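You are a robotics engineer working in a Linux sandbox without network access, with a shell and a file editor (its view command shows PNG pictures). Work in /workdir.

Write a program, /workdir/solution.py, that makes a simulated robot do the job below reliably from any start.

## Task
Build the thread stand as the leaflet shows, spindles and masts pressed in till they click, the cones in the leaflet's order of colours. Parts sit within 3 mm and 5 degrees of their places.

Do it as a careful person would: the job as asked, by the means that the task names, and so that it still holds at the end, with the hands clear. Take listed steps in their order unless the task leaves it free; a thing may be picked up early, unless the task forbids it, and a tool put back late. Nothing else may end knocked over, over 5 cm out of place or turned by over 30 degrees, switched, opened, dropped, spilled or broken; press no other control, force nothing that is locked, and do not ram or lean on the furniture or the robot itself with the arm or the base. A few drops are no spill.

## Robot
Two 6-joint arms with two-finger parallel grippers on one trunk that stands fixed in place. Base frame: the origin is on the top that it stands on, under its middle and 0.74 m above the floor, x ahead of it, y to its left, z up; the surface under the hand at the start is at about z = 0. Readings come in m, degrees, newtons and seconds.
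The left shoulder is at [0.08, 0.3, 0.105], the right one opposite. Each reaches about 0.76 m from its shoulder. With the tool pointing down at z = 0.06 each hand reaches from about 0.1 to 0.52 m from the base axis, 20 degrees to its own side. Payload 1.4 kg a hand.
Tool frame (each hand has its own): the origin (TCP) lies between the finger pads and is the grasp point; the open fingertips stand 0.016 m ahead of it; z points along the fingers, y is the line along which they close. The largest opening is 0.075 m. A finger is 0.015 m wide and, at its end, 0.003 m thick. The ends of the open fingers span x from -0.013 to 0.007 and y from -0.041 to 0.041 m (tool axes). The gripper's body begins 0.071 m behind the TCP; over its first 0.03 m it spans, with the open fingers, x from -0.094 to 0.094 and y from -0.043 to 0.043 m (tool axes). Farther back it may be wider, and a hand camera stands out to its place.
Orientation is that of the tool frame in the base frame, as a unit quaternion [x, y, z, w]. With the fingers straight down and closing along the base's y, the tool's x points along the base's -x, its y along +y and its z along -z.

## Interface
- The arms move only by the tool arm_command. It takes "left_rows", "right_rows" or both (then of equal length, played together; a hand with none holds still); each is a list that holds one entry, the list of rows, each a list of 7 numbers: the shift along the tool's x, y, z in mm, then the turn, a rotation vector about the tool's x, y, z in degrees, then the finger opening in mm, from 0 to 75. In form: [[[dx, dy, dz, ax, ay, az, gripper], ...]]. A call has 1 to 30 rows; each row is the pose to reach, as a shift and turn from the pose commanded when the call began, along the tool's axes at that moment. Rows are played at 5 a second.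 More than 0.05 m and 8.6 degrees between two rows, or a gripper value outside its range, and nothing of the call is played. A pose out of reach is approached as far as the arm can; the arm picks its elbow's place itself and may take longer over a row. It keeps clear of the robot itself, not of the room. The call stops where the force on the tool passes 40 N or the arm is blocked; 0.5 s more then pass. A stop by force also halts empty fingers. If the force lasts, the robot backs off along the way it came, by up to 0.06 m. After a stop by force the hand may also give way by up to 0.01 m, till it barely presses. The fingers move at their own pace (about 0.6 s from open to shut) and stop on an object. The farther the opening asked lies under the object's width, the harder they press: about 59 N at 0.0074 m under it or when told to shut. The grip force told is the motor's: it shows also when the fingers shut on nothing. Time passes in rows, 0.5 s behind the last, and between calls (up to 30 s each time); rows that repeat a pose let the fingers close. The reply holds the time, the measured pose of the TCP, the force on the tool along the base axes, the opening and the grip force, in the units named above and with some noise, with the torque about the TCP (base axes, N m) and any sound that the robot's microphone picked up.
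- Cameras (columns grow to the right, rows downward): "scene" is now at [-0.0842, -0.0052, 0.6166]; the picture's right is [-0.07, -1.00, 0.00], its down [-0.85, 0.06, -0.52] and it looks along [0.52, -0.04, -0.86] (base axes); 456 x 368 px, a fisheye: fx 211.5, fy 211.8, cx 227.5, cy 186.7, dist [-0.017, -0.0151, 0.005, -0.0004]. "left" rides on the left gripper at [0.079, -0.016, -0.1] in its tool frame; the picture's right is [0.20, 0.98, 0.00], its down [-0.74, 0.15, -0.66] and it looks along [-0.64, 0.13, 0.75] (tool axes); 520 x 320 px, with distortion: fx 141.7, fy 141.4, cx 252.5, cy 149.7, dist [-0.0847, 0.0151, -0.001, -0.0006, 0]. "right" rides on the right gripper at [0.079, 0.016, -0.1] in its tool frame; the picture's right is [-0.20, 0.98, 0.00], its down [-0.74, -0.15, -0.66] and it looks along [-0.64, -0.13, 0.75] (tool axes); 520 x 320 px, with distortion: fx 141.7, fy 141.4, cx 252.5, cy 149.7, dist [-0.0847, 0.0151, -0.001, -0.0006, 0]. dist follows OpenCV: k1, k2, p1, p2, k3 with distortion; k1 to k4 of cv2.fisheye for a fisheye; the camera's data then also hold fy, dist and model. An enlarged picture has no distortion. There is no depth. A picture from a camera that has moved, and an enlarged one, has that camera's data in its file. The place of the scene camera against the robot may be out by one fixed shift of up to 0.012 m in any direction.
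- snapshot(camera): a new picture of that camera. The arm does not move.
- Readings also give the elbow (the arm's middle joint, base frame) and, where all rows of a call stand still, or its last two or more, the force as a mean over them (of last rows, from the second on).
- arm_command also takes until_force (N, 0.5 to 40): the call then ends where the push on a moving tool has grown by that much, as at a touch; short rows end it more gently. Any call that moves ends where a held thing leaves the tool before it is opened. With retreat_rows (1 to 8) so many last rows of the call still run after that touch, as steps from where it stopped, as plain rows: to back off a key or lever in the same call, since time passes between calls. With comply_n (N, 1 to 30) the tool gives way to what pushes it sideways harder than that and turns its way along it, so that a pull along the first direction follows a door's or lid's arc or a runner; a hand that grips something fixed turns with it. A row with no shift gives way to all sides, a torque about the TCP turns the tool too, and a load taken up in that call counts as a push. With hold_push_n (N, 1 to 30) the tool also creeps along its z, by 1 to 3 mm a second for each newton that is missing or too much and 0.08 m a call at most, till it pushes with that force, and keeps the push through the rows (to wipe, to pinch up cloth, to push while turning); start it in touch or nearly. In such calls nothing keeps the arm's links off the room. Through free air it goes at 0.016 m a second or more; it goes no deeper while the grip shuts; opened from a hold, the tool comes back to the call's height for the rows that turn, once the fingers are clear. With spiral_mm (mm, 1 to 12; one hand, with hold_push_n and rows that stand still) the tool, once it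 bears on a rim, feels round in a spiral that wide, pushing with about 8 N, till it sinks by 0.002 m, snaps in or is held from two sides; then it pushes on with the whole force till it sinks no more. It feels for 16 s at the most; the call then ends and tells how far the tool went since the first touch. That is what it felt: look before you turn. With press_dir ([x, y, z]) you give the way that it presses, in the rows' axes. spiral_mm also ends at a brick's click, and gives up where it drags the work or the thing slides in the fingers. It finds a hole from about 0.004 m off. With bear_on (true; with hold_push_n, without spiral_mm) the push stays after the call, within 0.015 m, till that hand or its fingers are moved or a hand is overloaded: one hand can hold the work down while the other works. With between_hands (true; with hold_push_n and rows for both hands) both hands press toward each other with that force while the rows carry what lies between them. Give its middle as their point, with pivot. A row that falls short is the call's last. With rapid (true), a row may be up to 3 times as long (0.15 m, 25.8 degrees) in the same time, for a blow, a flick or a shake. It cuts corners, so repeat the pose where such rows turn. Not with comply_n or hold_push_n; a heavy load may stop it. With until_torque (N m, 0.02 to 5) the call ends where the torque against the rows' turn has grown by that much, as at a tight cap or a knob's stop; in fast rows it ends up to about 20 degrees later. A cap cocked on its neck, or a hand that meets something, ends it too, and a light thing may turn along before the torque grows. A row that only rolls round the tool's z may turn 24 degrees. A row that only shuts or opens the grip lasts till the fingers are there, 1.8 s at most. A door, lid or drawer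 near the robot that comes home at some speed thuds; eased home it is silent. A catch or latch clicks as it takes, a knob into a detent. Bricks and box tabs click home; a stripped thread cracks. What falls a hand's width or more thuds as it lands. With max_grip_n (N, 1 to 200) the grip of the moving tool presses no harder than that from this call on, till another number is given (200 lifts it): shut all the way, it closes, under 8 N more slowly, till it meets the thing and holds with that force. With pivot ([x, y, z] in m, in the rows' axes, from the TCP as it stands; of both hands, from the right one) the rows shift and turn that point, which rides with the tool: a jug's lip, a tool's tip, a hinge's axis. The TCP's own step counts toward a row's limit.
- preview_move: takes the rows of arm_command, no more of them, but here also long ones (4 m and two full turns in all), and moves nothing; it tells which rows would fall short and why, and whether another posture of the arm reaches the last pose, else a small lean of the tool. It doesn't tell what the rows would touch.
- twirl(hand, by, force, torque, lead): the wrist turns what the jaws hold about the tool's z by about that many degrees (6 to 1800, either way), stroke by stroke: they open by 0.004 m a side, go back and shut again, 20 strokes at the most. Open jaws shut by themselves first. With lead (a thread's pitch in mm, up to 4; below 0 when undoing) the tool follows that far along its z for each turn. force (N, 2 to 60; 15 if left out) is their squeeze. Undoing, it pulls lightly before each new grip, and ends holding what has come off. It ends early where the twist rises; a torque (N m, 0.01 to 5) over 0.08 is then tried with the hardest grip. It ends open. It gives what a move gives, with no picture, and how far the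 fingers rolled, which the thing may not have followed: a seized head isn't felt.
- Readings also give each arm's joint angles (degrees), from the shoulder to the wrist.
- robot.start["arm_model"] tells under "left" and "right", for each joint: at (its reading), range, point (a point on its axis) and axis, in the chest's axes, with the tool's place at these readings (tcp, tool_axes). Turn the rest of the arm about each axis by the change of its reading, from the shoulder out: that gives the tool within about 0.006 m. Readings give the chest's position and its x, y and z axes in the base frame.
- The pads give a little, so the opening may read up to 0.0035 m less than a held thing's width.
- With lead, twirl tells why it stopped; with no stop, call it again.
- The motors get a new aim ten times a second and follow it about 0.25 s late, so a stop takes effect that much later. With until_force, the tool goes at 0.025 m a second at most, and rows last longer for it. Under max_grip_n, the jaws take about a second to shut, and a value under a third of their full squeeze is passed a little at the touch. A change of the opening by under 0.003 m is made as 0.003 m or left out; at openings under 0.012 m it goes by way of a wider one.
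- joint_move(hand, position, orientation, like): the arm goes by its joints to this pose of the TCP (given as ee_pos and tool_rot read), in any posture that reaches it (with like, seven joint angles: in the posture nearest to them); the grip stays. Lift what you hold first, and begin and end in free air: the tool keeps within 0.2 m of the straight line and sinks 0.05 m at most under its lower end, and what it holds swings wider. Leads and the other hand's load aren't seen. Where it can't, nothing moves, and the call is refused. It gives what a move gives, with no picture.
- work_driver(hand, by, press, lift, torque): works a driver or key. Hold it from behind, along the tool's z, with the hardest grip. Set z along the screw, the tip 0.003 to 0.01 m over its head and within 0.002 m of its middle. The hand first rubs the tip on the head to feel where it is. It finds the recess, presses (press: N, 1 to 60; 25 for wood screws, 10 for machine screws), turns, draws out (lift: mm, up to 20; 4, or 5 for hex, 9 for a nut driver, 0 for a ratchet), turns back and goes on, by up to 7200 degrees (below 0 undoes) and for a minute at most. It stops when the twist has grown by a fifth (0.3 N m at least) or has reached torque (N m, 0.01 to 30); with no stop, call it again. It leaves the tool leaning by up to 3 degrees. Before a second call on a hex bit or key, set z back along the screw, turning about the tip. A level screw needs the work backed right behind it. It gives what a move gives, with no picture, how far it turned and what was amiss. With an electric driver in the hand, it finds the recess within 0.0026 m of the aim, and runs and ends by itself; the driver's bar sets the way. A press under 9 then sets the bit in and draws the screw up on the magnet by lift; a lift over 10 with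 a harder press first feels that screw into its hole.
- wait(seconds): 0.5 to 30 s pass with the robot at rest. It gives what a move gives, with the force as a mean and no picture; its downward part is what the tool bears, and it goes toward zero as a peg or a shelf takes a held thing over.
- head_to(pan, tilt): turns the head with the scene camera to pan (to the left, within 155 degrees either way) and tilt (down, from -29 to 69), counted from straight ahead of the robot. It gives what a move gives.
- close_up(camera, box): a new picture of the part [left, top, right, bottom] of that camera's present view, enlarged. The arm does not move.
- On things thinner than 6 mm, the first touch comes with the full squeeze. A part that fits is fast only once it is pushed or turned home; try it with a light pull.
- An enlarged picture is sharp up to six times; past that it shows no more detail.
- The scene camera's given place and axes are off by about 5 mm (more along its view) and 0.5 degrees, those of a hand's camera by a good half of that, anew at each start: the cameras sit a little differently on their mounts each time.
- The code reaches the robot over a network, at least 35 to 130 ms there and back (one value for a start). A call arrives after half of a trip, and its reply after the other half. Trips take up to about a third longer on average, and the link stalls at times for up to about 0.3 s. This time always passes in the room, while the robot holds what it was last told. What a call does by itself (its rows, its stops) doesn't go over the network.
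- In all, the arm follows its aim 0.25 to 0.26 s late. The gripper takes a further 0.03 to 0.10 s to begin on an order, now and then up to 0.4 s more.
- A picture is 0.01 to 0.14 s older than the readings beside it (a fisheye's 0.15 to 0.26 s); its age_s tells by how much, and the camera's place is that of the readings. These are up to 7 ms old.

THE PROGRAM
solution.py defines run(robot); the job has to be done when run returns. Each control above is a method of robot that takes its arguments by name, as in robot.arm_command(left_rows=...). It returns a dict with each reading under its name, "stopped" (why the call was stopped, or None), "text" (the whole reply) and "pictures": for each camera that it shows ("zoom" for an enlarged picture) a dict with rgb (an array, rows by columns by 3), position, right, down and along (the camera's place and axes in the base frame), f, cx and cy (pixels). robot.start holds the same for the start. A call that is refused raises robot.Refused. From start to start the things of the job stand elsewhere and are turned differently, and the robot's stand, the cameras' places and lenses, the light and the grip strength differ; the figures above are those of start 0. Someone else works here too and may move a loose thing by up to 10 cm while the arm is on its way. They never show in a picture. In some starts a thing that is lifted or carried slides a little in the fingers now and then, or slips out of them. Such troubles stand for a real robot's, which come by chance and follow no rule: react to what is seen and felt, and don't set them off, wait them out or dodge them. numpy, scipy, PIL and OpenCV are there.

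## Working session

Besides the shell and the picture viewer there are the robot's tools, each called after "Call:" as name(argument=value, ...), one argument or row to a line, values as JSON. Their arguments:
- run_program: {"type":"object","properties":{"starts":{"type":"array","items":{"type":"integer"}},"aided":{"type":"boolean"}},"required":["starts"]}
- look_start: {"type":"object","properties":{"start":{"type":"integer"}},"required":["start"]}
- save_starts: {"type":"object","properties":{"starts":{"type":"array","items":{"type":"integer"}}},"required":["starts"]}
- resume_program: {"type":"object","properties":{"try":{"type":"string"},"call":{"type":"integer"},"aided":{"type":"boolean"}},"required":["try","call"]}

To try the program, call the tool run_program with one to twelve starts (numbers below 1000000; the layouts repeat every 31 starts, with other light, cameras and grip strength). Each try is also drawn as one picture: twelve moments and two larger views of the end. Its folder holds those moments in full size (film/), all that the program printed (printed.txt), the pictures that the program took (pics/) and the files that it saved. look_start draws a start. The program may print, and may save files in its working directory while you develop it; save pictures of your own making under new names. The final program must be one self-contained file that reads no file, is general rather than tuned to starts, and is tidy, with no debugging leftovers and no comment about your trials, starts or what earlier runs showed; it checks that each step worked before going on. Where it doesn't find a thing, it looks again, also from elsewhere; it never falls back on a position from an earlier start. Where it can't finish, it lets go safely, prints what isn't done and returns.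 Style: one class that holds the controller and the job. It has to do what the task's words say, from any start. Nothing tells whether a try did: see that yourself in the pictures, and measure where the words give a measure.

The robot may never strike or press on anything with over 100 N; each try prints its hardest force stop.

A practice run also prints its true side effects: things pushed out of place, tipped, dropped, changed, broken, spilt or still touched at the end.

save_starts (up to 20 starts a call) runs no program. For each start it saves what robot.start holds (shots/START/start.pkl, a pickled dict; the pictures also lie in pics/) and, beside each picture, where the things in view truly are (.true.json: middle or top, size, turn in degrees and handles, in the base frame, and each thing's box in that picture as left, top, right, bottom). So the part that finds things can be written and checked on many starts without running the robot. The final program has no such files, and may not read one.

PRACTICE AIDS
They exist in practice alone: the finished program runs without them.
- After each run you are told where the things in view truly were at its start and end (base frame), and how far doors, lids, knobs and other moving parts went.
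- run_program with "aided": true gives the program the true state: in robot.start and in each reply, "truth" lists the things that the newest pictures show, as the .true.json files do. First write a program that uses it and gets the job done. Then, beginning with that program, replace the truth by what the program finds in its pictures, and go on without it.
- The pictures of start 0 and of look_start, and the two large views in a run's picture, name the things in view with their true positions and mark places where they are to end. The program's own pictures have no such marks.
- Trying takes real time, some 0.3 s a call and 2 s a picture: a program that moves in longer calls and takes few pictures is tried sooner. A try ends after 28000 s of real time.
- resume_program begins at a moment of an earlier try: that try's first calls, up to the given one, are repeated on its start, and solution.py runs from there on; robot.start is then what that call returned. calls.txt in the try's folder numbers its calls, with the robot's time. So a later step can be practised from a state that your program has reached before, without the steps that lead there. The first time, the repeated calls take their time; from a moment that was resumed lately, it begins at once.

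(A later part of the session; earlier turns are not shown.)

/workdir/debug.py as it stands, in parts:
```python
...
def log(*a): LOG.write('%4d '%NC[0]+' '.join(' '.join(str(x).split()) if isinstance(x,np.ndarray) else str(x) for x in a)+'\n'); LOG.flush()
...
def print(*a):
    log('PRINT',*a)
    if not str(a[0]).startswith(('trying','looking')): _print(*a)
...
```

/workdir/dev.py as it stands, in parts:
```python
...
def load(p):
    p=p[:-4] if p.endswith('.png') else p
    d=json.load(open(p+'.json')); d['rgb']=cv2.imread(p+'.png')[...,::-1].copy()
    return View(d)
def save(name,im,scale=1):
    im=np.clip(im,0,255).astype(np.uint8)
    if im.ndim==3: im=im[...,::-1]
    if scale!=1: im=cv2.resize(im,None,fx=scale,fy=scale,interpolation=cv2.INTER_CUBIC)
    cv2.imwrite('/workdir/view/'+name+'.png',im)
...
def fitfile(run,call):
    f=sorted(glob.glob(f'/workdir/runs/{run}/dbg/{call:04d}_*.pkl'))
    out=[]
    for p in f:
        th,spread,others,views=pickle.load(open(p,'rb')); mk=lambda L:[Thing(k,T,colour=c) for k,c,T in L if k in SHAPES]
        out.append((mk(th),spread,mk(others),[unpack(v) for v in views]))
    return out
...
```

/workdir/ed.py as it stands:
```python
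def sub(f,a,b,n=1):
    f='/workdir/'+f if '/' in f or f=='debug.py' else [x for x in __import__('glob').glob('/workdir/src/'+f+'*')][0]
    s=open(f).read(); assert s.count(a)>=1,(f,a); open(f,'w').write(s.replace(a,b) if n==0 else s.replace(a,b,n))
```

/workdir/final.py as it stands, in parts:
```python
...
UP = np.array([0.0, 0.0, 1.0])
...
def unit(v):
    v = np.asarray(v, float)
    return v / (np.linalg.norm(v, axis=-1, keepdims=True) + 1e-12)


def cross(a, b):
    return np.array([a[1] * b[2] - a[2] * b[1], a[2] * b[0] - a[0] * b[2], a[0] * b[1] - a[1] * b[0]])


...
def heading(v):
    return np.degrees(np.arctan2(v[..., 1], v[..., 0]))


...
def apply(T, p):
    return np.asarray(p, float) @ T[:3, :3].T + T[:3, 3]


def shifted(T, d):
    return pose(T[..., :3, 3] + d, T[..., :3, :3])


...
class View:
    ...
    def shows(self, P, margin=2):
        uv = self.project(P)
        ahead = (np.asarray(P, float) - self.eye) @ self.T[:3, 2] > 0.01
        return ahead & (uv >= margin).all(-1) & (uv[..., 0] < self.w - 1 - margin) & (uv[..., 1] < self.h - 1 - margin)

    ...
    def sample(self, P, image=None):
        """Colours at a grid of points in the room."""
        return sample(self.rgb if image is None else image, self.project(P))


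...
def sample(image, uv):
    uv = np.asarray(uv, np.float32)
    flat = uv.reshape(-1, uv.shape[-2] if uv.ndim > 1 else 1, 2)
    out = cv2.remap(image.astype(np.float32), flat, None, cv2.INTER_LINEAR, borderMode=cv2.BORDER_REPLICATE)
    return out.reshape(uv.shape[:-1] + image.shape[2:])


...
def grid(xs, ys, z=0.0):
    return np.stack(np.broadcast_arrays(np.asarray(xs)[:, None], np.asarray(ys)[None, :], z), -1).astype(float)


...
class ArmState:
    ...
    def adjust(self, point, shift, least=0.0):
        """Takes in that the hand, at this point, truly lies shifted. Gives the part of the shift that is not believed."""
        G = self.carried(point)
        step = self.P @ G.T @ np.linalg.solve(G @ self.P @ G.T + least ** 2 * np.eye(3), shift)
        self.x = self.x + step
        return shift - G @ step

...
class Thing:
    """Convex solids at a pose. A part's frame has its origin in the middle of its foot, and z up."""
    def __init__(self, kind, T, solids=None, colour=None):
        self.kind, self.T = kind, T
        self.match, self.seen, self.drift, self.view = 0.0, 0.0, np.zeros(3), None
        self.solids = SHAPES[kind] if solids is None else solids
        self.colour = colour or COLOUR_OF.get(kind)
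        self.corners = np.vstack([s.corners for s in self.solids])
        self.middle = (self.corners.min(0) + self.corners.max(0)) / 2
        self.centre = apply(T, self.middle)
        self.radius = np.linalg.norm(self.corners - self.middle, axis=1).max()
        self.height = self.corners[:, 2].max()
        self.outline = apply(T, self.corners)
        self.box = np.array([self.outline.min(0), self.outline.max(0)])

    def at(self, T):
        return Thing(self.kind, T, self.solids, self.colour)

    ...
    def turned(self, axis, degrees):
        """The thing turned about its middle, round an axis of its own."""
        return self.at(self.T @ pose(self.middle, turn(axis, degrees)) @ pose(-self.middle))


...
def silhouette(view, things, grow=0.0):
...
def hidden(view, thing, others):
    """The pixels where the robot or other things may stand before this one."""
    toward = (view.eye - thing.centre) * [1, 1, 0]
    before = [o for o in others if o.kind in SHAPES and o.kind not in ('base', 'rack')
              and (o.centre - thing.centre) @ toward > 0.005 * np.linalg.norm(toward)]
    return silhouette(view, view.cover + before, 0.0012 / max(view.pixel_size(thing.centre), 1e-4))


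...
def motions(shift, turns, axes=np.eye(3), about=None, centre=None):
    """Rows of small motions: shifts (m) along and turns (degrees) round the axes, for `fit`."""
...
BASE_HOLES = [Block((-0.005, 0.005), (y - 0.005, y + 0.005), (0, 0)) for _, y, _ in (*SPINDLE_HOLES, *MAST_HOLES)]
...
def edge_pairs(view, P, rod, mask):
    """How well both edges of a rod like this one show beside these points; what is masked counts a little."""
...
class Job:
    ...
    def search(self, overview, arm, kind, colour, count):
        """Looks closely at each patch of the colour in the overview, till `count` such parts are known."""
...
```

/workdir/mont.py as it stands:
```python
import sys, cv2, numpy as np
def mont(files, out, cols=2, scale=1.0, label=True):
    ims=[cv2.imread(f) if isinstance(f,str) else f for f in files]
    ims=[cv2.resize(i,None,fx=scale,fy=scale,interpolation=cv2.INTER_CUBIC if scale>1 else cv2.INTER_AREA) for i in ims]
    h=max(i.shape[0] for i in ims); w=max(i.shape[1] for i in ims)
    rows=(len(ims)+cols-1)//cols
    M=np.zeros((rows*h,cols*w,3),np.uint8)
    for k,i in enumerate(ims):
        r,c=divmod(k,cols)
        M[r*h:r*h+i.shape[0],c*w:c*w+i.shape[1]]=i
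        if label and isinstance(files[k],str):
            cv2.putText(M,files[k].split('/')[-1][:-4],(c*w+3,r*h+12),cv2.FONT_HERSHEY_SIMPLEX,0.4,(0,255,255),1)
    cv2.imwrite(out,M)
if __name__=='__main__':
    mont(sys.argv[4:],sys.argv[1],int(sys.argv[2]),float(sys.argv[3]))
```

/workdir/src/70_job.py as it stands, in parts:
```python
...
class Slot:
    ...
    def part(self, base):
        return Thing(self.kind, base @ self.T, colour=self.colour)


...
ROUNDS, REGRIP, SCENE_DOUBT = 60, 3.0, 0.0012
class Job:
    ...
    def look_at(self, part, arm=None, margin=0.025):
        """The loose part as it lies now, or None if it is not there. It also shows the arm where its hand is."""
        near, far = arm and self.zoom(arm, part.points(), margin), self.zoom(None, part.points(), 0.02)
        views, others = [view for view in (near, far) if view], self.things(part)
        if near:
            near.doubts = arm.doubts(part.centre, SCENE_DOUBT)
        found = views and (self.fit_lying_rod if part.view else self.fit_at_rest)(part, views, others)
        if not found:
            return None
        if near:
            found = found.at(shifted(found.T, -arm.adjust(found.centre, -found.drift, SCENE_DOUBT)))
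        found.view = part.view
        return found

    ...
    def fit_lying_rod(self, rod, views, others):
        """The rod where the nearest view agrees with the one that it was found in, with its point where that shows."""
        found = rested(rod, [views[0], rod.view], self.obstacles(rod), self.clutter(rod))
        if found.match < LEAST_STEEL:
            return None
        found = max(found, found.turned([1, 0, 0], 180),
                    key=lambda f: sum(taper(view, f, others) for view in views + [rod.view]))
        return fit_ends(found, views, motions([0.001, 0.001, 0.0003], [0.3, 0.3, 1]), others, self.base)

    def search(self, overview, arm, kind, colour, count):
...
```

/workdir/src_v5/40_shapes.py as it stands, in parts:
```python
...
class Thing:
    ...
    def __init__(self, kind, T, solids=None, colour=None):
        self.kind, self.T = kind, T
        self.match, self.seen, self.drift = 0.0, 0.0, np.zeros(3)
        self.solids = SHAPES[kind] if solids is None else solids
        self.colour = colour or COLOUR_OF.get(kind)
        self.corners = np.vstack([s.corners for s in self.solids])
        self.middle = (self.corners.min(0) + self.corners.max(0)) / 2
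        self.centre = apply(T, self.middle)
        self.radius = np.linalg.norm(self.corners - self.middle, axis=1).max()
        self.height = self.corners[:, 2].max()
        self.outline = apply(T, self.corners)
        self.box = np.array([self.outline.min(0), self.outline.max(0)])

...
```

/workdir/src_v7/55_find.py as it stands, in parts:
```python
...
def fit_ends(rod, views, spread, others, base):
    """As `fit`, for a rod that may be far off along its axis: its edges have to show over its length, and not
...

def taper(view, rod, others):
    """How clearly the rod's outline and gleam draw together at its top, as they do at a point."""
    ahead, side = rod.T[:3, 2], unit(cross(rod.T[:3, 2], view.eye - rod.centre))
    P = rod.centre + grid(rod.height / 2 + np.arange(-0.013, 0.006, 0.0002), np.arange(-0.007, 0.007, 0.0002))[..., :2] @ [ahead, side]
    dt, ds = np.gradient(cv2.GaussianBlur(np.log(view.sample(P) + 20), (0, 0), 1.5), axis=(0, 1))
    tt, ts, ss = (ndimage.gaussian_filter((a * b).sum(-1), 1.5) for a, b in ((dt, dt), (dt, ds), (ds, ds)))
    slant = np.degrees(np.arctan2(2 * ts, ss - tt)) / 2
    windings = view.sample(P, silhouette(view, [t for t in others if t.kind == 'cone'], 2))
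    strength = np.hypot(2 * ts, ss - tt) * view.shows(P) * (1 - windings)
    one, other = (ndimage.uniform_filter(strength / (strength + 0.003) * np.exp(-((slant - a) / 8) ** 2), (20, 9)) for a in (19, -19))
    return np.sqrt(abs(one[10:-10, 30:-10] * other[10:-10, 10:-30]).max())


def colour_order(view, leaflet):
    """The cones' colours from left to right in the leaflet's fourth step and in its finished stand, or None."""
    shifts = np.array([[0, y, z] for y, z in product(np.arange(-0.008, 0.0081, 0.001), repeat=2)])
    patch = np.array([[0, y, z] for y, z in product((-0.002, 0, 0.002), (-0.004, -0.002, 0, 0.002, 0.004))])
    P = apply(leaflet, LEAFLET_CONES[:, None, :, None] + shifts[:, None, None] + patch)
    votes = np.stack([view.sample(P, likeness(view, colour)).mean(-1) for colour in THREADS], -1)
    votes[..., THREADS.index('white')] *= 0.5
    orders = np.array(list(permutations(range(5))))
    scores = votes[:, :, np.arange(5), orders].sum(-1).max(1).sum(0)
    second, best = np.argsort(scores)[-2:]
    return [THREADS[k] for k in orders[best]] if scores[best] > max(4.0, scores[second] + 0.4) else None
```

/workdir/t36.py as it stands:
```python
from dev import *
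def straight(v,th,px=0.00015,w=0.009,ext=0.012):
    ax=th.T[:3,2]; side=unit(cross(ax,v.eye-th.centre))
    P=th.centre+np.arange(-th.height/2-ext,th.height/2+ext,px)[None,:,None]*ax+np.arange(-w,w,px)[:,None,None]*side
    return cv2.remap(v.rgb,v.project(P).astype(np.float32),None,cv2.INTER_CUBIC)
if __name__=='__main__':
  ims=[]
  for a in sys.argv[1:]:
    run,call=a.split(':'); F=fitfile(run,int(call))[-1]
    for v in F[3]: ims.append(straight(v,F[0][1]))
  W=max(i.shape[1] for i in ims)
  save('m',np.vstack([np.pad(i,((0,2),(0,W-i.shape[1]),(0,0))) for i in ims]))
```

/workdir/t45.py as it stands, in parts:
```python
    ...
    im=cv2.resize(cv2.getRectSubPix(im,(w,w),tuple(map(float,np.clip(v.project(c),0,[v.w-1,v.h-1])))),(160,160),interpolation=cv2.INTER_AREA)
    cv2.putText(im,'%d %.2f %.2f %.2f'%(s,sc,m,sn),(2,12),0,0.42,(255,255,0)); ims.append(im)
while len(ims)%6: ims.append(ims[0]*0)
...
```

```bash
cd /workdir && cp -r src src_v8 && python3 - <<'E'
from ed import sub
s=open('src/55_find.py').read()
a=s.index('def taper('); b=s.index('def colour_order')
s=s[:a]+'''def taper(view, rod, others):
    """Above zero where the rod's outline and gleam draw together at its top, as at a point; below where they don't."""
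    ahead, side = rod.T[:3, 2], unit(cross(rod.T[:3, 2], view.eye - rod.centre))
    offsets = grid(rod.height / 2 + 0.0002 * np.arange(-65, 30), 0.0002 * np.arange(-35, 35))
    P = rod.centre + offsets[..., :2] @ [ahead, side]
    dt, ds = np.gradient(cv2.GaussianBlur(np.log(view.sample(P) + 20), (0, 0), 1.0), axis=(0, 1))
    tt, ts, ss = (ndimage.gaussian_filter((a * b).sum(-1), 2.0) for a, b in ((dt, dt), (dt, ds), (ds, ds)))
    mask = hidden(view, rod, others) | silhouette(view, [t for t in others if t.kind == 'cone'], 2)
    shown = view.shows(P) * (1 - view.sample(P, mask))
    slant, strength = np.degrees(np.arctan2(2 * ts, ss - tt)) / 2, np.hypot(2 * ts, ss - tt) * shown
    one, other = (ndimage.uniform_filter(strength / (strength + 0.0007) * np.exp(-((slant - a) / 8) ** 2), (20, 11))
                  for a in (21, -21))
    return np.sqrt(abs(one[10:-10, 33:54] * other[10:-10, 17:38]).max()) - 0.2 * shown[40:65, 22:48].mean()


'''+s[b:]
open('src/55_find.py','w').write(s)
sub('70','''        found = max(found, found.turned([1, 0, 0], 180),
                    key=lambda f: sum(taper(view, f, others) for view in views + [rod.view]))
        return fit_ends(found, views, motions([0.001, 0.001, 0.0003], [0.3, 0.3, 1]), others, self.base)
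''','''        flipped = found.turned([1, 0, 0], 180)
        votes = rod.votes + sum(taper(view, found, others) - taper(view, flipped, others)
                                for view in (views if rod.votes else views + [rod.view]))
        spread = motions([0.001, 0.001, 0.0003], [0.3, 0.3, 1])
        found = fit_ends(found if votes > 0 else flipped, views, spread, others, self.base)
        found.votes = abs(votes)
        return found
''')
sub('70','''        if near:
            found = found.at(shifted(found.T, -arm.adjust(found.centre, -found.drift, SCENE_DOUBT)))
        found.view = part.view
        return found
''','''        correction = arm.adjust(found.centre, -found.drift, SCENE_DOUBT) if near else np.zeros(3)
        now = found.at(shifted(found.T, -correction))
        now.view, now.votes = part.view, found.votes
        return now
''')
sub('40','''        self.match, self.seen, self.drift, self.view = 0.0, 0.0, np.zeros(3), None
''','''        self.match, self.seen, self.drift = 0.0, 0.0, np.zeros(3)
        self.view, self.votes = None, 0.0      # of a lying rod: where it was found, and how sure its point is
''')
E
grep -n "\.match" src/70_job.py | cut -c1-150; sh show.sh 021 130 809 1135 'insp|press|reg |track|hover|glimpse' 200 | awk 'NR<=22 || NR>=40' | head -120
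```

```text
288:        if len(views) > 1 and (part.lean > 25 or found.match < 0.45):
290:            found = max(found, free, key=lambda f: f.match)
293:            found = max(found, rolled, key=lambda f: f.match * (0.3 + np.mean([eyelet_share(v, f) for v in views])))
294:        return found if found.match > LEAST_MATCH[part.kind] else None
299:        if found.match < LEAST_STEEL:
323:            if sum(t.match > 0.5 for t in found) >= count:
325:        return sorted(found, key=lambda t: -t.match)[:max(count, 0)]
364:                found += [now] if now.match > LEAST_STEEL else []
369:                found += [now] if now.match > 0.54 and now.seen > 0.4 else []
370:        return sorted(found, key=lambda t: -t.match * t.height)
402:            if now.seen > 0.3 and (now.match < 0.3 or gap(now.T, part.T)[0] > 0.006):
442:                astray = now.match > 0.5 and not seated(now, part)
461:            if found.match > (0.4 if part.kind in RODS else 0.26):
711:        return free.match > max(still.match + 0.08, 0.4) and apply(free.T @ inverse(self.rack.T), socket)[2] > socket[2] + 0.012
732:            offsets.append(apply(now.T - mast.T, [0, 0, mast.height]) * (now.match > LEAST_MATCH['mast']))
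 809 travel right p[ 8 -667 289] hd -98 tilt 33 err [ 3 -2.8 -6.4] 0.0s
 809 === mast steel -> a free place 12s cost 20.1 right [ 556 -352 31] lean 77 grip 55/89 | take 0.9 p[ 554 -352 45] hd -8 tilt 23 open 35 | put 15.1 p[302 176 25] hd 11 tilt 36
 810 travel right p[ 524 -348 114] hd -8 tilt 23 err [-1.4 -1.4 -1.5] 0.1s
 812 rested [ 555.2 -351.9 30.7] lean 76 m 0.73 
 812 fit mast d [ 0.7 -0.2 0.2] [ 0 -0.1 0 ] m 0.53 s 0.73 dr [0.2 0.3 1 ] nv 2 c [ 555.8 -352.1 30.8] lean 76.5 
 813 glide [ 531.2 -349.8 97 ] err [ 0 -0.5 2 ] F [-1.8 0.7 0.1] w 34.7
 814 glide [ 548.8 -352.2 55.6] err [-1.2 0.7 2.2] F [0.8 0.2 1.6] w 34.7
 814 settle 0 [ 1.2 -0.7 -2.2]
 815 glide [ 553.2 -352.8 41.3] err [ 0.8 -0 3.8] F [-1.3 0.8 0 ] w 34.7
 816 fingers 9.5
 817 glide [ 554 -353 85] err [-1.5 0.1 -7.2] F [-5.7 -0.3 -2.5] w 9.5
 819 travel right p[302 176 64] hd 11 tilt 36 err [-1.4 -0.4 4.1] 0.2s
 822 fit mast d [ 2.8 -0.3 1.4] [-0 -0.5 -0.1] m 0.49 s 0.47 dr [ 0.3 -0.1 -0.1] nv 2 c [307.2 178.7 55.5] lean 91.0 
 823 glide [302.3 176.4 23.3] err [-0.6 1.8 6 ] F [0.2 0.5 1.2] w 9.5
 824 fingers 26.2
 825 glide [257.7 168.4 85.7] err [ 1.4 -2.7 -5.5] F [-0.6 -2.6 -2.6] w 26.2
 827 travel right p[ 8 -667 289] hd -98 tilt 33 err [ 1.1 -1 -3.6] 0.1s
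 830 fit rack d [0 0 0] [0 0 0] m 0.69 s 1.00 dr [0 0 0] nv 1 c [ 367.4 -351.6 21 ] lean 0.0 
 831 fit mast d [0.7 0.3 0.1] [0.9 1 0 ] m 0.19 s 0.81 dr [0 0 0] nv 1 c [ 453.6 -352.7 104.1] lean 1.4 
 832 fit mast d [0.3 0.1 0.1] [-1.7 1.2 0 ] m 0.19 s 0.79 dr [0 0 0] nv 1 c [ 495.4 -349.1 104 ] lean 2.1 
 833 fit mast d [-0.5 -0.6 0.3] [-4.6 -2.2 -0 ] m 0.30 s 0.80 dr [0 0 0] nv 1 c [ 362.7 -250.5 104 ] lean 5.1 
 866 travel left p[397 198 240] hd 0 tilt 25 err [-1.9 1 -3.6] 0.1s
 889 glide [275.7 168.8 73.5] err [-1.8 -1.6 0.8] F [-1 0.3 1.6] w 35.3
 890 glide [301.4 168.7 36.6] err [-0.5 -1 2 ] F [-1.2 -1.2 0.7] w 35.3
 890 settle 0 [ 0.5 1 -2 ]
 891 glide [307.9 168.6 23.4] err [-0.8 -0.5 3.4] F [-0.3 -0.5 1.6] w 35.3
 892 fingers 9.8
 893 glide [307.1 167.6 64.2] err [ 0.2 -1.2 -5 ] F [ 0.6 -0.1 -1.5] w 9.8
 895 travel right p[ 360 -268 140] hd 60 tilt 55 err [ 1.4 -2.1 1.4] 0.2s
 898 fit mast d [-0.1 0.1 4.4] [ 0.2 0.2 -0.1] m 0.59 s 0.57 dr [ 0.1 -0 0.1] nv 2 c [ 368.2 -258.3 139.1] lean 0.9 
 899 AIM mast 2
 902 fit mast d [0.2 0.2 0.5] [ 0.1 -0.1 -0.1] m 0.61 s 0.56 dr [-0 -0 0] nv 2 c [ 368.4 -258.4 139.8] lean 1.0 
 903 glide [ 359.3 -267.5 124.3] err [ 1.8 -0.5 1.4] F [ 0.7 -1.8 -0.1] w 9.8
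 911 settle 8 [-0.3 0.1 -0.5]
 914 fit mast d [-0.2 -0.2 -0.3] [-0.1 0.1 -0 ] m 0.60 s 0.55 dr [-0 0 -0] nv 2 c [ 365.1 -256.6 121.9] lean 1.6 
 915 dip [ 1 -0 7.9] -> [-1.4 0.6 -5.4]
 916 glide [ 359.6 -267.5 107.4] err [0.5 0.6 0.8] F [ 1.4 -1.8 -0.5] w 9.8
 928 glide [ 359.6 -267.5 142.4] err [ 0 -0.3 -0.5] F [ 0.4 -1 -1.1] w 9.8
 930 fit mast d [0 0.2 0.6] [ 0.3 -0.1 -0 ] m 0.61 s 0.55 dr [-0 -0 0.1] nv 2 c [ 365.4 -257.3 139.1] lean 0.8 
 930 fit mast d [0.1 0.2 3.8] [0 0 0.1] m 0.61 s 0.55 dr [-0 -0.3 0.1] nv 2 c [ 365.6 -257.2 138.9] lean 0.8 
 931 AIM mast 2
 934 fit mast d [-0.2 0.3 -0.6] [0 0.2 0 ] m 0.60 s 0.56 dr [ 0 -0 0] nv 2 c [ 365.6 -257.6 139.1] lean 0.6 
 935 glide [ 359.3 -267.3 124.6] err [-1.3 0.1 -2.9] F [ 1.7 -1.5 1.1] w 9.8
 940 settle 5 [-0.4 -0.2 -0.4]
 943 fit mast d [0.6 0 0 ] [-0.1 -0.5 0 ] m 0.62 s 0.56 dr [-0 0 -0] nv 2 c [ 364.8 -255.5 122 ] lean 2.3 
 951 settle 8 [-0 0.6 0.3]
 954 fit mast d [0 0 0] [0 0 0] m 0.57 s 0.55 dr [0 0 0] nv 2 c [ 365.4 -257.6 120.8] lean 1.7 
 961 settle 7 [-0.3 -0.3 -0.8]
 964 fit mast d [ 0 -0.1 0.1] [ 0.1 -0.2 -0 ] m 0.61 s 0.55 dr [ 0 -0 0] nv 2 c [ 365.2 -256.2 122.1] lean 1.8 
 972 settle 8 [-0.5 -0.1 -0.5]
 975 fit mast d [-0.5 0.2 -0.2] [0.2 0.4 0 ] m 0.57 s 0.55 dr [ 0 -0 0] nv 2 c [ 366.3 -257.4 121.6] lean 1.0 
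 976 dip [ 1.3 -0.2 7.7] -> [-2.2 0.6 -5.5]
 977 glide [ 359.8 -267.2 107.5] err [ 0.5 -0.7 -0.5] F [ 1.3 -1.8 0.9] w 9.8
 989 glide [ 359.8 -267.2 142.5] err [ 1.4 -0.4 0.3] F [-0.2 0.7 -0.9] w 9.8
 991 fit mast d [0.6 0.7 0.4] [ 0.5 -0.4 0 ] m 0.60 s 0.54 dr [ 0.3 -0.2 0.3] nv 2 c [ 367 -257.3 139.7] lean 1.2 
 991 fit mast d [0.1 0.2 3.4] [-0 0.1 -0 ] m 0.59 s 0.55 dr [ 0.1 -0.5 0.3] nv 2 c [ 367.3 -256.9 139.1] lean 1.1 
 992 AIM mast 2
 995 fit mast d [ 0.3 0.3 -0.2] [-0 -0.1 0 ] m 0.62 s 0.54 dr [0 0 0] nv 2 c [ 367.4 -257.5 140.2] lean 1.3 
 996 glide [ 358.6 -266.8 124.6] err [ 1.2 -0.4 1.4] F [ 1.3 -1.3 -0.1] w 9.8
1001 settle 5 [-0 -0.4 -0.9]
1004 fit mast d [-0.9 -0.5 -0.4] [-0.2 0.5 -0.1] m 0.59 s 0.55 dr [-0 0 -0] nv 2 c [ 365 -256 121.9] lean 0.7 
1006 settle 2 [ 0 0.3 -0.8]
1009 fit mast d [0.8 0.5 0.1] [ 0 -0.4 0.1] m 0.61 s 0.55 dr [ 0 -0 0] nv 2 c [ 365.2 -256.2 121.9] lean 1.7 
1010 dip [1 0.3 7.9] -> [-1.2 0.7 -5.7]
1011 glide [ 358.7 -267.1 107.8] err [0.8 0.6 0.6] F [ 0.7 -1 -0.7] w 9.8
1023 glide [ 358.7 -267.1 142.8] err [ 1.3 -0 0.2] F [-0.7 0.1 -1.6] w 9.8
1025 fit mast d [-0.5 -0 -0.2] [0.3 0.2 0.1] m 0.58 s 0.54 dr [ 0.5 -0.3 0.5] nv 2 c [ 366.5 -256.9 138.9] lean 0.5 
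1025 PRINT trying again: mast 2 does not click, so it may be upside down
1026 PRINT trying again: the mast cannot be put down in this grip
1029 travel right p[303 178 64] hd -0 tilt 36 err [-1.2 0.6 6.8] 0.2s
1032 fit mast d [ 0.4 -0.2 -0.8] [-0 -1 0.2] m 0.67 s 0.23 dr [0 0 0] nv 2 c [306.1 178.1 59.1] lean 88.3 
1033 glide [302.7 177.8 23.6] err [-0.2 0.9 2.1] F [-0.4 -4.2 0.9] w 9.8
1034 fingers 35.7
1035 glide [302.1 178.1 96.6] err [ 0 -0.7 -5 ] F [-0.1 0.7 -1.4] w 35.7
1037 travel right p[ 8 -667 289] hd -98 tilt 33 err [ 0.5 -0.3 -5.6] 0.2s
1040 fit rack d [ 0.3 -0 0 ] [0 0 0] m 0.69 s 1.00 dr [0 0 0] nv 1 c [ 367.7 -351.6 21 ] lean 0.0 
1041 fit mast d [0.2 0.3 0.1] [-1.5 2.7 -0 ] m 0.20 s 0.81 dr [0 0 0] nv 1 c [ 455.9 -349.2 104 ] lean 3.1 
1042 fit mast d [0.3 0.1 0.1] [-1.4 1.1 -0 ] m 0.19 s 0.79 dr [0 0 0] nv 1 c [ 495.8 -349.5 104 ] lean 1.8 
1043 fit mast d [-0.4 -0.8 0.3] [-4.7 -1.7 0 ] m 0.28 s 0.80 dr [0 0 0] nv 1 c [ 363.8 -250.4 104 ] lean 5.0 
1075 travel left p[217 298 240] hd 20 tilt 39 err [-3.2 2.3 -1.2] 0.0s
1077 rested [239.4 166.2 51 ] lean 128 m 0.05 
1078 travel left p[166 18 240] hd -80 tilt 25 err [ 0.6 -1.2 1.2] 0.0s
1081 rested [239.4 166.2 51 ] lean 128 m 0.05 
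1082 travel left p[397 198 240] hd 0 tilt 25 err [-1.6 -2.1 -0.2] 0.0s
1084 rested [238.5 164.8 55.1] lean 132 m 0.72 
1084 fit mast d [ 0.7 -2.6 -0 ] [-0.1 -0 -1.4] m 0.50 s 1.00 dr [0 0 0] nv 1 c [238.8 163.8 55.1] lean 48.4 
1084 fit mast d [-1.6 -2.1 0.3] [ 0.1 -0.4 0.2] m 0.59 s 1.00 dr [0 0 0] nv 1 c [269.4 170.3 25 ] lean 48.8 
1084 found mast [269.4 170.3 25 ] lean 49 11s
1086 travel left p[ 8 667 289] hd 98 tilt 33 err [-2.7 -0.8 -0.9] 0.1s
1086 === mast steel -> mast 2 0s cost 4.9 right [269 170 25] lean 49 grip 20/135 | take 3.1 p[232 160 59] hd 21 tilt 29 open 35 | put 1.0 p[ 367 -257 149] hd 20 tilt 20
1088 travel right p[198 147 124] hd 21 tilt 29 err [ 2 -1.9 -3.4] 0.1s
1091 rested [283.4 178.6 11.5] lean 90 m 0.36 
1091 fit mast d [-0 -1.7 0 ] [-0 0 -0.3] m 0.55 s 0.46 dr [-0 -2.1 -0.1] nv 2 c [283.4 177.4 11.6] lean 90.0 
1091 fit mast d [-0.2 -0.9 0 ] [ 0 -0 -0.1] m 0.55 s 0.44 dr [-0.3 -1.4 0.2] nv 2 c [287.2 176.5 11.6] lean 90.0 
1092 travel right p[252 175 96] hd -0 tilt 25 err [-1.2 0.2 3.5] 0.0s
1095 rested [294.1 177.9 11.5] lean 90 m 0.36 
1095 fit mast d [ 0.4 -2.1 -0 ] [ 0 -0 1.3] m 0.56 s 0.50 dr [ 0.5 -0.3 0.5] nv 2 c [294.5 177.8 11.5] lean 90.0 
1095 fit mast d [ 0.5 -1.2 -0.1] [ 0 -0 -0.1] m 0.65 s 0.50 dr [ 0.9 -1.6 -0.2] nv 2 c [308 176.5 11.5] lean 89.9 
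1095 PRINT trying again: a mast lies otherwise than thought
1097 travel right p[ 8 -667 289] hd -98 tilt 33 err [-0.5 -3.4 -5.7] 0.1s
1100 === mast steel -> mast 2 11s cost 20.1 left [309 175 12] lean 90 grip 70/86 | take 3.4 p[311 177 27] hd -159 tilt 21 open 26 | put 13.3 p[ 352 -251 100] hd -20 tilt 70
1102 travel left p[311 177 97] hd -159 tilt 21 err [-0.1 1.7 0.3] 0.1s
1105 rested [311.3 178.1 11.5] lean 90 m 0.37 
1105 fit mast d [-0.9 -0.9 0 ] [0 0 0.2] m 0.61 s 0.96 dr [-0.6 -2.2 -0.2] nv 2 c [310.4 176.8 11.5] lean 90.0 
1105 fit mast d [-2 -0 -0.3] [-0 0.1 -0.1] m 0.60 s 0.97 dr [-0.1 0.6 -0 ] nv 2 c [295.4 176.8 11.4] lean 89.9 
1105 PRINT trying again: a mast lies otherwise than thought
1107 travel left p[ 8 667 289] hd 98 tilt 33 err [2.3 2.8 2.8] 0.1s
1110 === mast steel -> mast 2 0s cost 8.8 right [295 177 11] lean 90 grip 60/89 | take 3.0 p[290 177 27] hd 0 tilt 30 open 35 | put 2.6 p[ 354 -267 103] hd 40 tilt 60
1111 travel right p[ 286 -202 230] hd -2 tilt 25 err [ 1.7 -0.8 -0.1] 0.0s
1113 travel right p[ 366 -152 270] hd 26 tilt 35 err [0.4 0.5 0.7] 0.0s
1115 travel right p[366 -72 230] hd 12 tilt 40 err [ 0.6 -2.4 -0.4] 0.0s
1117 travel right p[ 416 -202 230] hd 35 tilt 25 err [-1 2 0.9] 0.0s
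1119 travel right p[ 366 -402 250] hd 10 tilt 30 err [-1.8 1 -1.4] 0.0s
1121 travel right p[ 8 -667 289] hd -98 tilt 33 err [ 1.1 -1.1 -0.9] 0.0s
1123 travel right p[253 177 92] hd 0 tilt 30 err [ 2 -1.7 2.8] 0.1s
1126 rested [297.4 176.3 11.5] lean 90 m 0.36 
1126 fit mast d [-0 0.8 -0.1] [-0 -0 -0.6] m 0.61 s 0.50 dr [ 1.4 -6.1 -2.9] nv 2 c [297.3 176.2 11.5] lean 90.0 
1126 fit mast d [-0.2 -0.4 -0.1] [-0 -0 -0] m 0.68 s 0.50 dr [ 0.4 -5.5 -4.8] nv 2 c [308.2 175.7 11.5] lean 89.9 
1126 PRINT trying again: a mast lies otherwise than thought
1128 travel right p[ 8 -667 289] hd -98 tilt 33 err [ 0.9 0.3 -3.7] 0.1s
```

```bash
cd /workdir && ls runs/021_start130/dbg | grep -E '^(0872|087|088|1095|1105|1126).*jpg'; python3 - <<'E'
from dev import *
ims=[]
for c in (878,888,1095,1105,1126):
    F=fitfile('021_start130',c)
    if not F: continue
    (g,f),sp,o,V=F[-1]; f0=F[0][0][1]
    for v in V:
        side=unit(cross(f.T[:3,2],v.eye-f.centre))
        P=f.centre+grid(np.arange(-0.12,0.12,0.0004),np.arange(-0.014,0.014,0.0004))[...,:2]@[f.T[:3,2],side]
        im=(np.clip(v.sample(P),0,255).transpose(1,0,2)*v.shows(P).T[...,None]).astype(np.uint8).copy()
        for t,col,y in ((f,(255,0,255),0),(f0,(0,255,0),60)):
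            for z in (0,16,150,168):
                x=int(300+(apply(t.T,z*0.001*UP)-f.centre)@f.T[:3,2]/0.0004); cv2.line(im,(x,y),(x,y+10),col,1)
        cv2.putText(im,'%d hd %.0f'%(c,heading(f.T[:3,2])),(2,10),0,0.38,(255,255,0)); ims.append(im)
        print(c,'%.2f %.2f'%(taper(v,f,o),taper(v,f.turned([1,0,0],180),o)))
save('m',np.vstack([np.hstack(ims[k:k+2]) for k in range(0,len(ims),2)]),1.2)
E
```

```text
0872_115_mast.jpg
0872_116_mast.jpg
0878_117_mast.jpg
0888_118_mast.jpg
1095_144_mast.jpg
1095_145_mast.jpg
1105_146_mast.jpg
1105_147_mast.jpg
1126_148_mast.jpg
1126_149_mast.jpg
878 -0.09 -0.11
878 -0.01 -0.04
888 -0.09 0.04
888 0.00 0.00
1095 0.01 -0.01
1095 0.00 0.00
1105 -0.19 -0.08
1105 -0.17 -0.14
1126 -0.01 -0.06
1126 0.00 0.00
```

View /workdir/view/m.png

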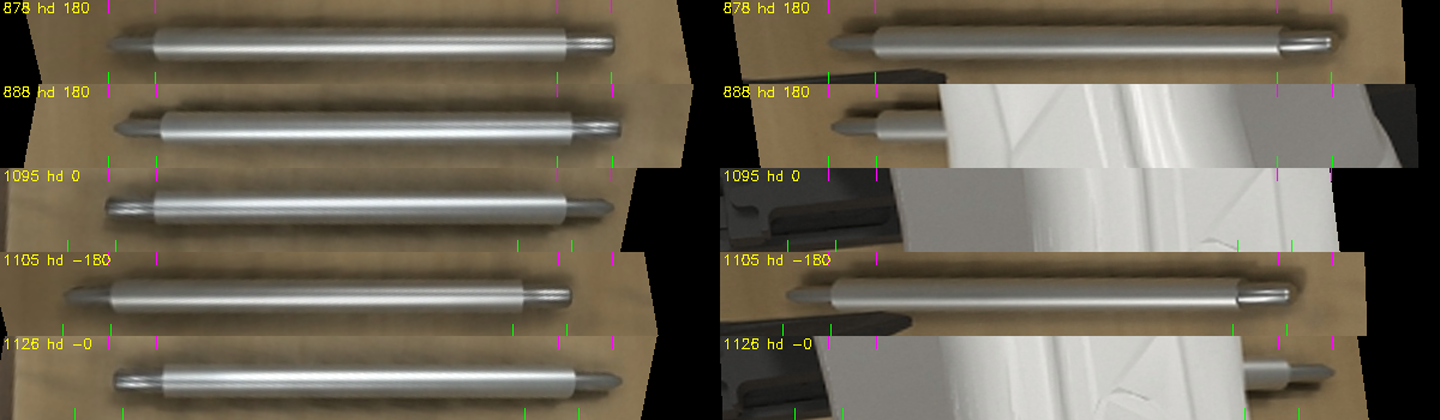

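```bash
cd /workdir && cat t47.py | head -30; echo ------; cat t48.py | head -40; echo -----; cat t49.py | head -30
```

```text
from t36 import *
import re,time
np.set_printoptions(precision=1)
def cases(run):
    for d in sorted(glob.glob(f'runs/{run}_start*')):
        A=[l for l in open(d+'/log.txt') if not re.search(' reg | press |rested',l)]
        L=[l+('FIRST' if 'travel' in p else '') for p,l in zip(A,A[1:]) if re.search(r' fit (spindle|mast)',l)]
        F=[f for f in sorted(glob.glob(d+'/dbg/*.pkl')) if re.search('spindle|mast',f)]
        for l,f in zip(L,F):
            m=re.search(r'TE \[(.*)\]',l)
            if m and 'nv 2' in l: yield f,np.array(m.group(1).split(),float),l
def loadfit(f):
    (th,fi),spread,others,views=pickle.load(open(f,'rb'))
    mk=lambda t:Thing(t[0],t[2],colour=t[1]) if t[0] in SHAPES else None
    V=[]
    for data,jpg,T,white,cover in views:
        data=dict(data,rgb=cv2.imdecode(jpg,1)); v=View(data,T,white); v.cover=[]
        for cT,cs in cover:
            sol=[type('S',(),{'corners':c})() for c in cs]; v.cover.append(Thing('robot',cT,sol))
        V.append(v)
    return mk(th),mk(fi),spread,[x for x in map(mk,others) if x],V
if __name__=='__main__':
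    rng=np.random.default_rng(0); R=[]
    for run in sys.argv[1:]:
        C=list(cases(run))
        for f,te,l in [C[i] for i in sorted(rng.permutation(len(C))[:400])]:
            th,fi,spread,others,V=loadfit(f)
            cls='lying' if fi.lean>45 and others else 'held' if not others else 'rack'
            ax=fi.T[:3,2]; s=slid(fi,V,others); R.append((cls,fi.kind,te@ax,(s.centre-fi.centre)@ax*1000+te@ax,f))
    pickle.dump(R,open('t47.pkl','wb'))
------
from t47 import *
R=pickle.load(open('t47.pkl','rb')); rng=np.random.default_rng(int(sys.argv[3]) if len(sys.argv)>3 else 0)
C=[r for r in R if r[0]==sys.argv[1] and r[1]==sys.argv[2] and abs(r[3])>3 and "t74" not in r[4]]
ims=[]
for i in rng.permutation(len(C))[:7]:
    r=C[i]; th,fi,spread,others,V=loadfit(r[4]); print(r[2:]); row=[]
    for v in V:
        px=(fi.height+0.07)/500
        im=straight(v,fi,px,0.012,0.035)[:,:500].copy(); t=np.arange(500)*px-0.035
        P=apply(fi.T,np.outer(t,UP))[None]; e=edge_pairs(v,P,fi,hidden(v,fi,others))[0]
        g=np.full((50,500,3),255,np.uint8); cv2.polylines(g,[np.c_[np.arange(500),50-e*50].astype(np.int32)],False,(0,0,0))
        for x in (0,fi.height): cv2.line(g,(int((x+0.035)/px),0),(int((x+0.035)/px),50),(255,0,0))
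        row.append(np.vstack([im,g]))
    ims.append(np.hstack(row))
save('m',np.vstack(ims))
-----
from psim import *
import psim
def carry_routes(s):
    job=layout(s); out=[]
    for _ in range(40):
        W=job.step()
        if not W: break
        try: r=job.choose(W)
        except Hitch: break
        sl=r.put.slot; there=r.part.at(r.put.T@inverse(r.grip.T)); job.replace(r.part,None)
        a,b=shifted(r.take.T,r.take.carry),shifted(r.put.T,r.put.carry)
        pts=np.vstack([hand_points(r.arm.hand,round(1000*r.grip.width)),apply(inverse(r.grip.T),r.part.surface(0.008))])
        out.append((r.part.kind,r.arm.hand,a,b,pts,job.obstacles(),r.grip.T))
        if sl not in job.slots: job.loose.append(sl.part(job.base) if there.lean<45 else there)
        sl.done=True
    return out
if __name__=='__main__':
    D={int(s):carry_routes(int(s)) for s in sys.argv[1].split(',')}
    pickle.dump({s:[(k,h,a,b,p,[(o.kind,o.T,[(type(x).__name__,x.__dict__) for x in o.solids]) for o in obs],g) for k,h,a,b,p,obs,g in v] for s,v in D.items()},open(sys.argv[2],'wb'))
```

```bash
cd /workdir && cat > t57.py <<'E'
from t54 import *
import re
def cases():
    for i,r,c,f,o,V in D: yield 'lying',r,c,f,o,V
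    for c,k in ((878,-1),(888,-1),(1095,-1),(1105,0),(1126,-1)):
        (g,f),sp,o,V=fitfile('021_start130',c)[k]; yield 'lying','021_start130',c,f,o,V
    rng=np.random.default_rng(0)
    for d in sorted(glob.glob('runs/02[01]_*')):
        A=[l for l in open(d+'/log.txt') if not re.search(' reg | press |rested',l)]
        for p,l in zip(A,A[1:]):
            m=re.match(r'\s*(\d+)\s+fit (mast|spindle) .* nv 2 c .* lean ([\d.]+) TE \[(.*)\] (\d+)',l)
            if m and 'travel' in p and float(m[3])<20 and np.linalg.norm(np.array(m[4].split(),float))<2.5:
                (g,f),sp,o,V=fitfile(d[5:],int(m[1]))[0]
                if not any(t.kind=='base' for t in o) and (f.kind=='mast' or rng.random()<0.5): yield 'held',d[5:],int(m[1]),f,o,V
def steps(view,P,rod,mask,w=0.7,d=0.0009,soft=0.15):
    radius, side = rod.corners[:, 0].max(), unit(np.cross(rod.T[:3, 2], P - view.eye))
    image = np.log(cv2.GaussianBlur(view.rgb.astype(np.float32), (0, 0), 1.0) + 20)
    Q = P + np.linspace(-w,w,7)[:,None,None]*radius*side
    e = np.linalg.norm(view.sample(Q+d*rod.T[:3,2],image)-view.sample(Q-d*rod.T[:3,2],image),axis=-1)
    ok = view.shows(P[None])[0]*(1-ndimage.maximum_filter1d(view.sample(Q,mask).max(0),5))
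    return e,ok
if __name__=='__main__':
    R=[]
    for cls,r,c,f,o,V in cases():
        z=np.arange(-0.075,f.height+0.0755,0.001); P=apply(f.T,np.outer(z,UP)); L=[]
        base=[t for t in o if t.kind=='base']
        for v in V:
            mask=hidden(v,f,o)
            if base: mask=mask|silhouette(v,[Thing('holes',base[0].T,BASE_HOLES)])
            L.append((edge_pairs(v,P[None],f,mask)[0],*steps(v,P,f,mask)))
        R.append((cls,f.kind,r,c,L))
    pickle.dump(R,open('t57.pkl','wb')); print(len(R))
E
OMP_NUM_THREADS=1 python3 t57.py; cat > t58.py <<'E'
import pickle,numpy as np
from scipy import ndimage
R=pickle.load(open('t57.pkl','rb'))
def ev(w=0,soft=0.1,k=3,inside=0,show=False):
    out={}
    for cls,kind,r,c,L in R:
        z0,z1,h=(16,150,168) if kind=='mast' else (2,96,101)
        shown=sum(p-0.15 for p,e,ok in L); sh=np.minimum(shown,0.4*shown)
        st=sum((0.25+((e/(e+soft)).mean(0)-0.25)*ok) for p,e,ok in L); sm=ndimage.maximum_filter1d(st,k)
        S=np.arange(-60,61); sc=np.array([sh[75+s+z0:75+s+z1+1].sum() + w*sum(sm[np.clip(75+s+z,0,len(sm)-1)] for z in ((0,16,150,168) if kind=='mast' else (0,101))) - inside*st[75+s+z0+3:75+s+z1-2].sum() for s in S])
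        bad=[]
        for off in (0,-14,14,-25,25,6,-6):
            m=abs(S-off)<=45; e=S[m][np.argmax((sc-0.02*abs(S-off))[m])]; bad.append(abs(e)>4)
        out.setdefault((cls,kind),[]).append(np.mean(bad))
        if show and np.mean(bad)>0.3: print(cls,kind,r,c,e)
    print(w,soft,k,inside,{k:'%.1f/%d'%(sum(v),len(v)) for k,v in out.items()})
ev()
for w in (2,4,8): 
    for inside in (0,0.3,0.8): ev(w,inside=inside)
ev(4,soft=0.05,inside=0.3); ev(4,soft=0.2,inside=0.3); ev(4,k=5,inside=0.3); ev(4,k=1,inside=0.3)
E
python3 t58.py
```

```text
143
0 0.1 3 0 {('lying', 'spindle'): '9.7/71', ('lying', 'mast'): '7.3/21', ('held', 'spindle'): '15.6/42', ('held', 'mast'): '6.0/9'}
2 0.1 3 0 {('lying', 'spindle'): '3.4/71', ('lying', 'mast'): '1.9/21', ('held', 'spindle'): '6.3/42', ('held', 'mast'): '3.9/9'}
2 0.1 3 0.3 {('lying', 'spindle'): '2.0/71', ('lying', 'mast'): '0.4/21', ('held', 'spindle'): '0.3/42', ('held', 'mast'): '4.6/9'}
2 0.1 3 0.8 {('lying', 'spindle'): '1.4/71', ('lying', 'mast'): '0.0/21', ('held', 'spindle'): '0.0/42', ('held', 'mast'): '3.4/9'}
4 0.1 3 0 {('lying', 'spindle'): '2.4/71', ('lying', 'mast'): '1.0/21', ('held', 'spindle'): '3.9/42', ('held', 'mast'): '4.4/9'}
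4 0.1 3 0.3 {('lying', 'spindle'): '2.0/71', ('lying', 'mast'): '1.0/21', ('held', 'spindle'): '0.4/42', ('held', 'mast'): '5.0/9'}
4 0.1 3 0.8 {('lying', 'spindle'): '2.3/71', ('lying', 'mast'): '1.4/21', ('held', 'spindle'): '0.0/42', ('held', 'mast'): '4.4/9'}
8 0.1 3 0 {('lying', 'spindle'): '2.6/71', ('lying', 'mast'): '2.0/21', ('held', 'spindle'): '6.4/42', ('held', 'mast'): '5.0/9'}
8 0.1 3 0.3 {('lying', 'spindle'): '2.0/71', ('lying', 'mast'): '2.0/21', ('held', 'spindle'): '4.7/42', ('held', 'mast'): '5.0/9'}
8 0.1 3 0.8 {('lying', 'spindle'): '2.0/71', ('lying', 'mast'): '2.0/21', ('held', 'spindle'): '0.9/42', ('held', 'mast'): '5.0/9'}
4 0.05 3 0.3 {('lying', 'spindle'): '1.4/71', ('lying', 'mast'): '1.0/21', ('held', 'spindle'): '0.0/42', ('held', 'mast'): '1.1/9'}
4 0.2 3 0.3 {('lying', 'spindle'): '2.7/71', ('lying', 'mast'): '1.4/21', ('held', 'spindle'): '3.3/42', ('held', 'mast'): '7.0/9'}
4 0.1 5 0.3 {('lying', 'spindle'): '1.0/71', ('lying', 'mast'): '0.0/21', ('held', 'spindle'): '11.0/42', ('held', 'mast'): '4.3/9'}
4 0.1 1 0.3 {('lying', 'spindle'): '2.0/71', ('lying', 'mast'): '2.0/21', ('held', 'spindle'): '1.0/42', ('held', 'mast'): '6.3/9'}
```

```bash
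cd /workdir && sed -i '/^ev()/,$d' t58.py && cat >> t58.py <<'E'
if __name__=='__main__':
  for soft in (0.02,0.035,0.05):
    for w,inside in ((2,0.5),(2,1),(3,0.6),(4,0.6),(4,1),(6,1),(6,1.5)): ev(w,soft,3,inside)
  ev(4,0.035,3,0.8,True)
E
python3 t58.py | sed "s/[()',]//g"
```

```text
2 0.02 3 0.5 {lying spindle: 10.6/71 lying mast: 1.0/21 held spindle: 0.0/42 held mast: 1.0/9}
2 0.02 3 1 {lying spindle: 26.0/71 lying mast: 1.7/21 held spindle: 3.3/42 held mast: 0.0/9}
3 0.02 3 0.6 {lying spindle: 14.3/71 lying mast: 1.0/21 held spindle: 0.0/42 held mast: 1.0/9}
4 0.02 3 0.6 {lying spindle: 13.3/71 lying mast: 1.0/21 held spindle: 0.0/42 held mast: 1.0/9}
4 0.02 3 1 {lying spindle: 22.0/71 lying mast: 1.4/21 held spindle: 1.1/42 held mast: 0.0/9}
6 0.02 3 1 {lying spindle: 20.0/71 lying mast: 1.3/21 held spindle: 0.7/42 held mast: 0.4/9}
6 0.02 3 1.5 {lying spindle: 28.9/71 lying mast: 2.7/21 held spindle: 7.6/42 held mast: 0.3/9}
2 0.035 3 0.5 {lying spindle: 4.1/71 lying mast: 1.0/21 held spindle: 0.0/42 held mast: 1.0/9}
2 0.035 3 1 {lying spindle: 14.7/71 lying mast: 1.0/21 held spindle: 0.0/42 held mast: 1.0/9}
3 0.035 3 0.6 {lying spindle: 5.6/71 lying mast: 1.0/21 held spindle: 0.0/42 held mast: 1.0/9}
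4 0.035 3 0.6 {lying spindle: 4.6/71 lying mast: 1.0/21 held spindle: 0.0/42 held mast: 1.0/9}
4 0.035 3 1 {lying spindle: 13.3/71 lying mast: 1.0/21 held spindle: 0.0/42 held mast: 1.0/9}
6 0.035 3 1 {lying spindle: 11.4/71 lying mast: 1.0/21 held spindle: 0.0/42 held mast: 1.0/9}
6 0.035 3 1.5 {lying spindle: 19.7/71 lying mast: 1.0/21 held spindle: 0.0/42 held mast: 1.0/9}
2 0.05 3 0.5 {lying spindle: 2.4/71 lying mast: 0.4/21 held spindle: 0.0/42 held mast: 1.0/9}
2 0.05 3 1 {lying spindle: 9.9/71 lying mast: 0.4/21 held spindle: 0.0/42 held mast: 1.0/9}
3 0.05 3 0.6 {lying spindle: 2.0/71 lying mast: 1.0/21 held spindle: 0.0/42 held mast: 1.0/9}
4 0.05 3 0.6 {lying spindle: 2.0/71 lying mast: 1.0/21 held spindle: 0.0/42 held mast: 1.0/9}
4 0.05 3 1 {lying spindle: 7.0/71 lying mast: 1.4/21 held spindle: 0.0/42 held mast: 1.0/9}
6 0.05 3 1 {lying spindle: 6.9/71 lying mast: 2.0/21 held spindle: 0.0/42 held mast: 1.0/9}
6 0.05 3 1.5 {lying spindle: 12.7/71 lying mast: 2.0/21 held spindle: 0.0/42 held mast: 1.0/9}
lying spindle 017_start31 309 -48
lying spindle 017_start31 311 -48
lying spindle 017_start31 313 -49
lying spindle 017_start31 320 -48
lying spindle 018_start79 322 0
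lying spindle 019_start64 357 -8
lying spindle 019_start64 366 35
lying spindle 020_start107 366 2
lying spindle 020_start107 487 -6
lying spindle 021_start133 932 -5
lying mast 021_start143 969 -5
held mast 020_start112 783 -6
4 0.035 3 0.8 {lying spindle: 8.6/71 lying mast: 1.0/21 held spindle: 0.0/42 held mast: 1.0/9}
```

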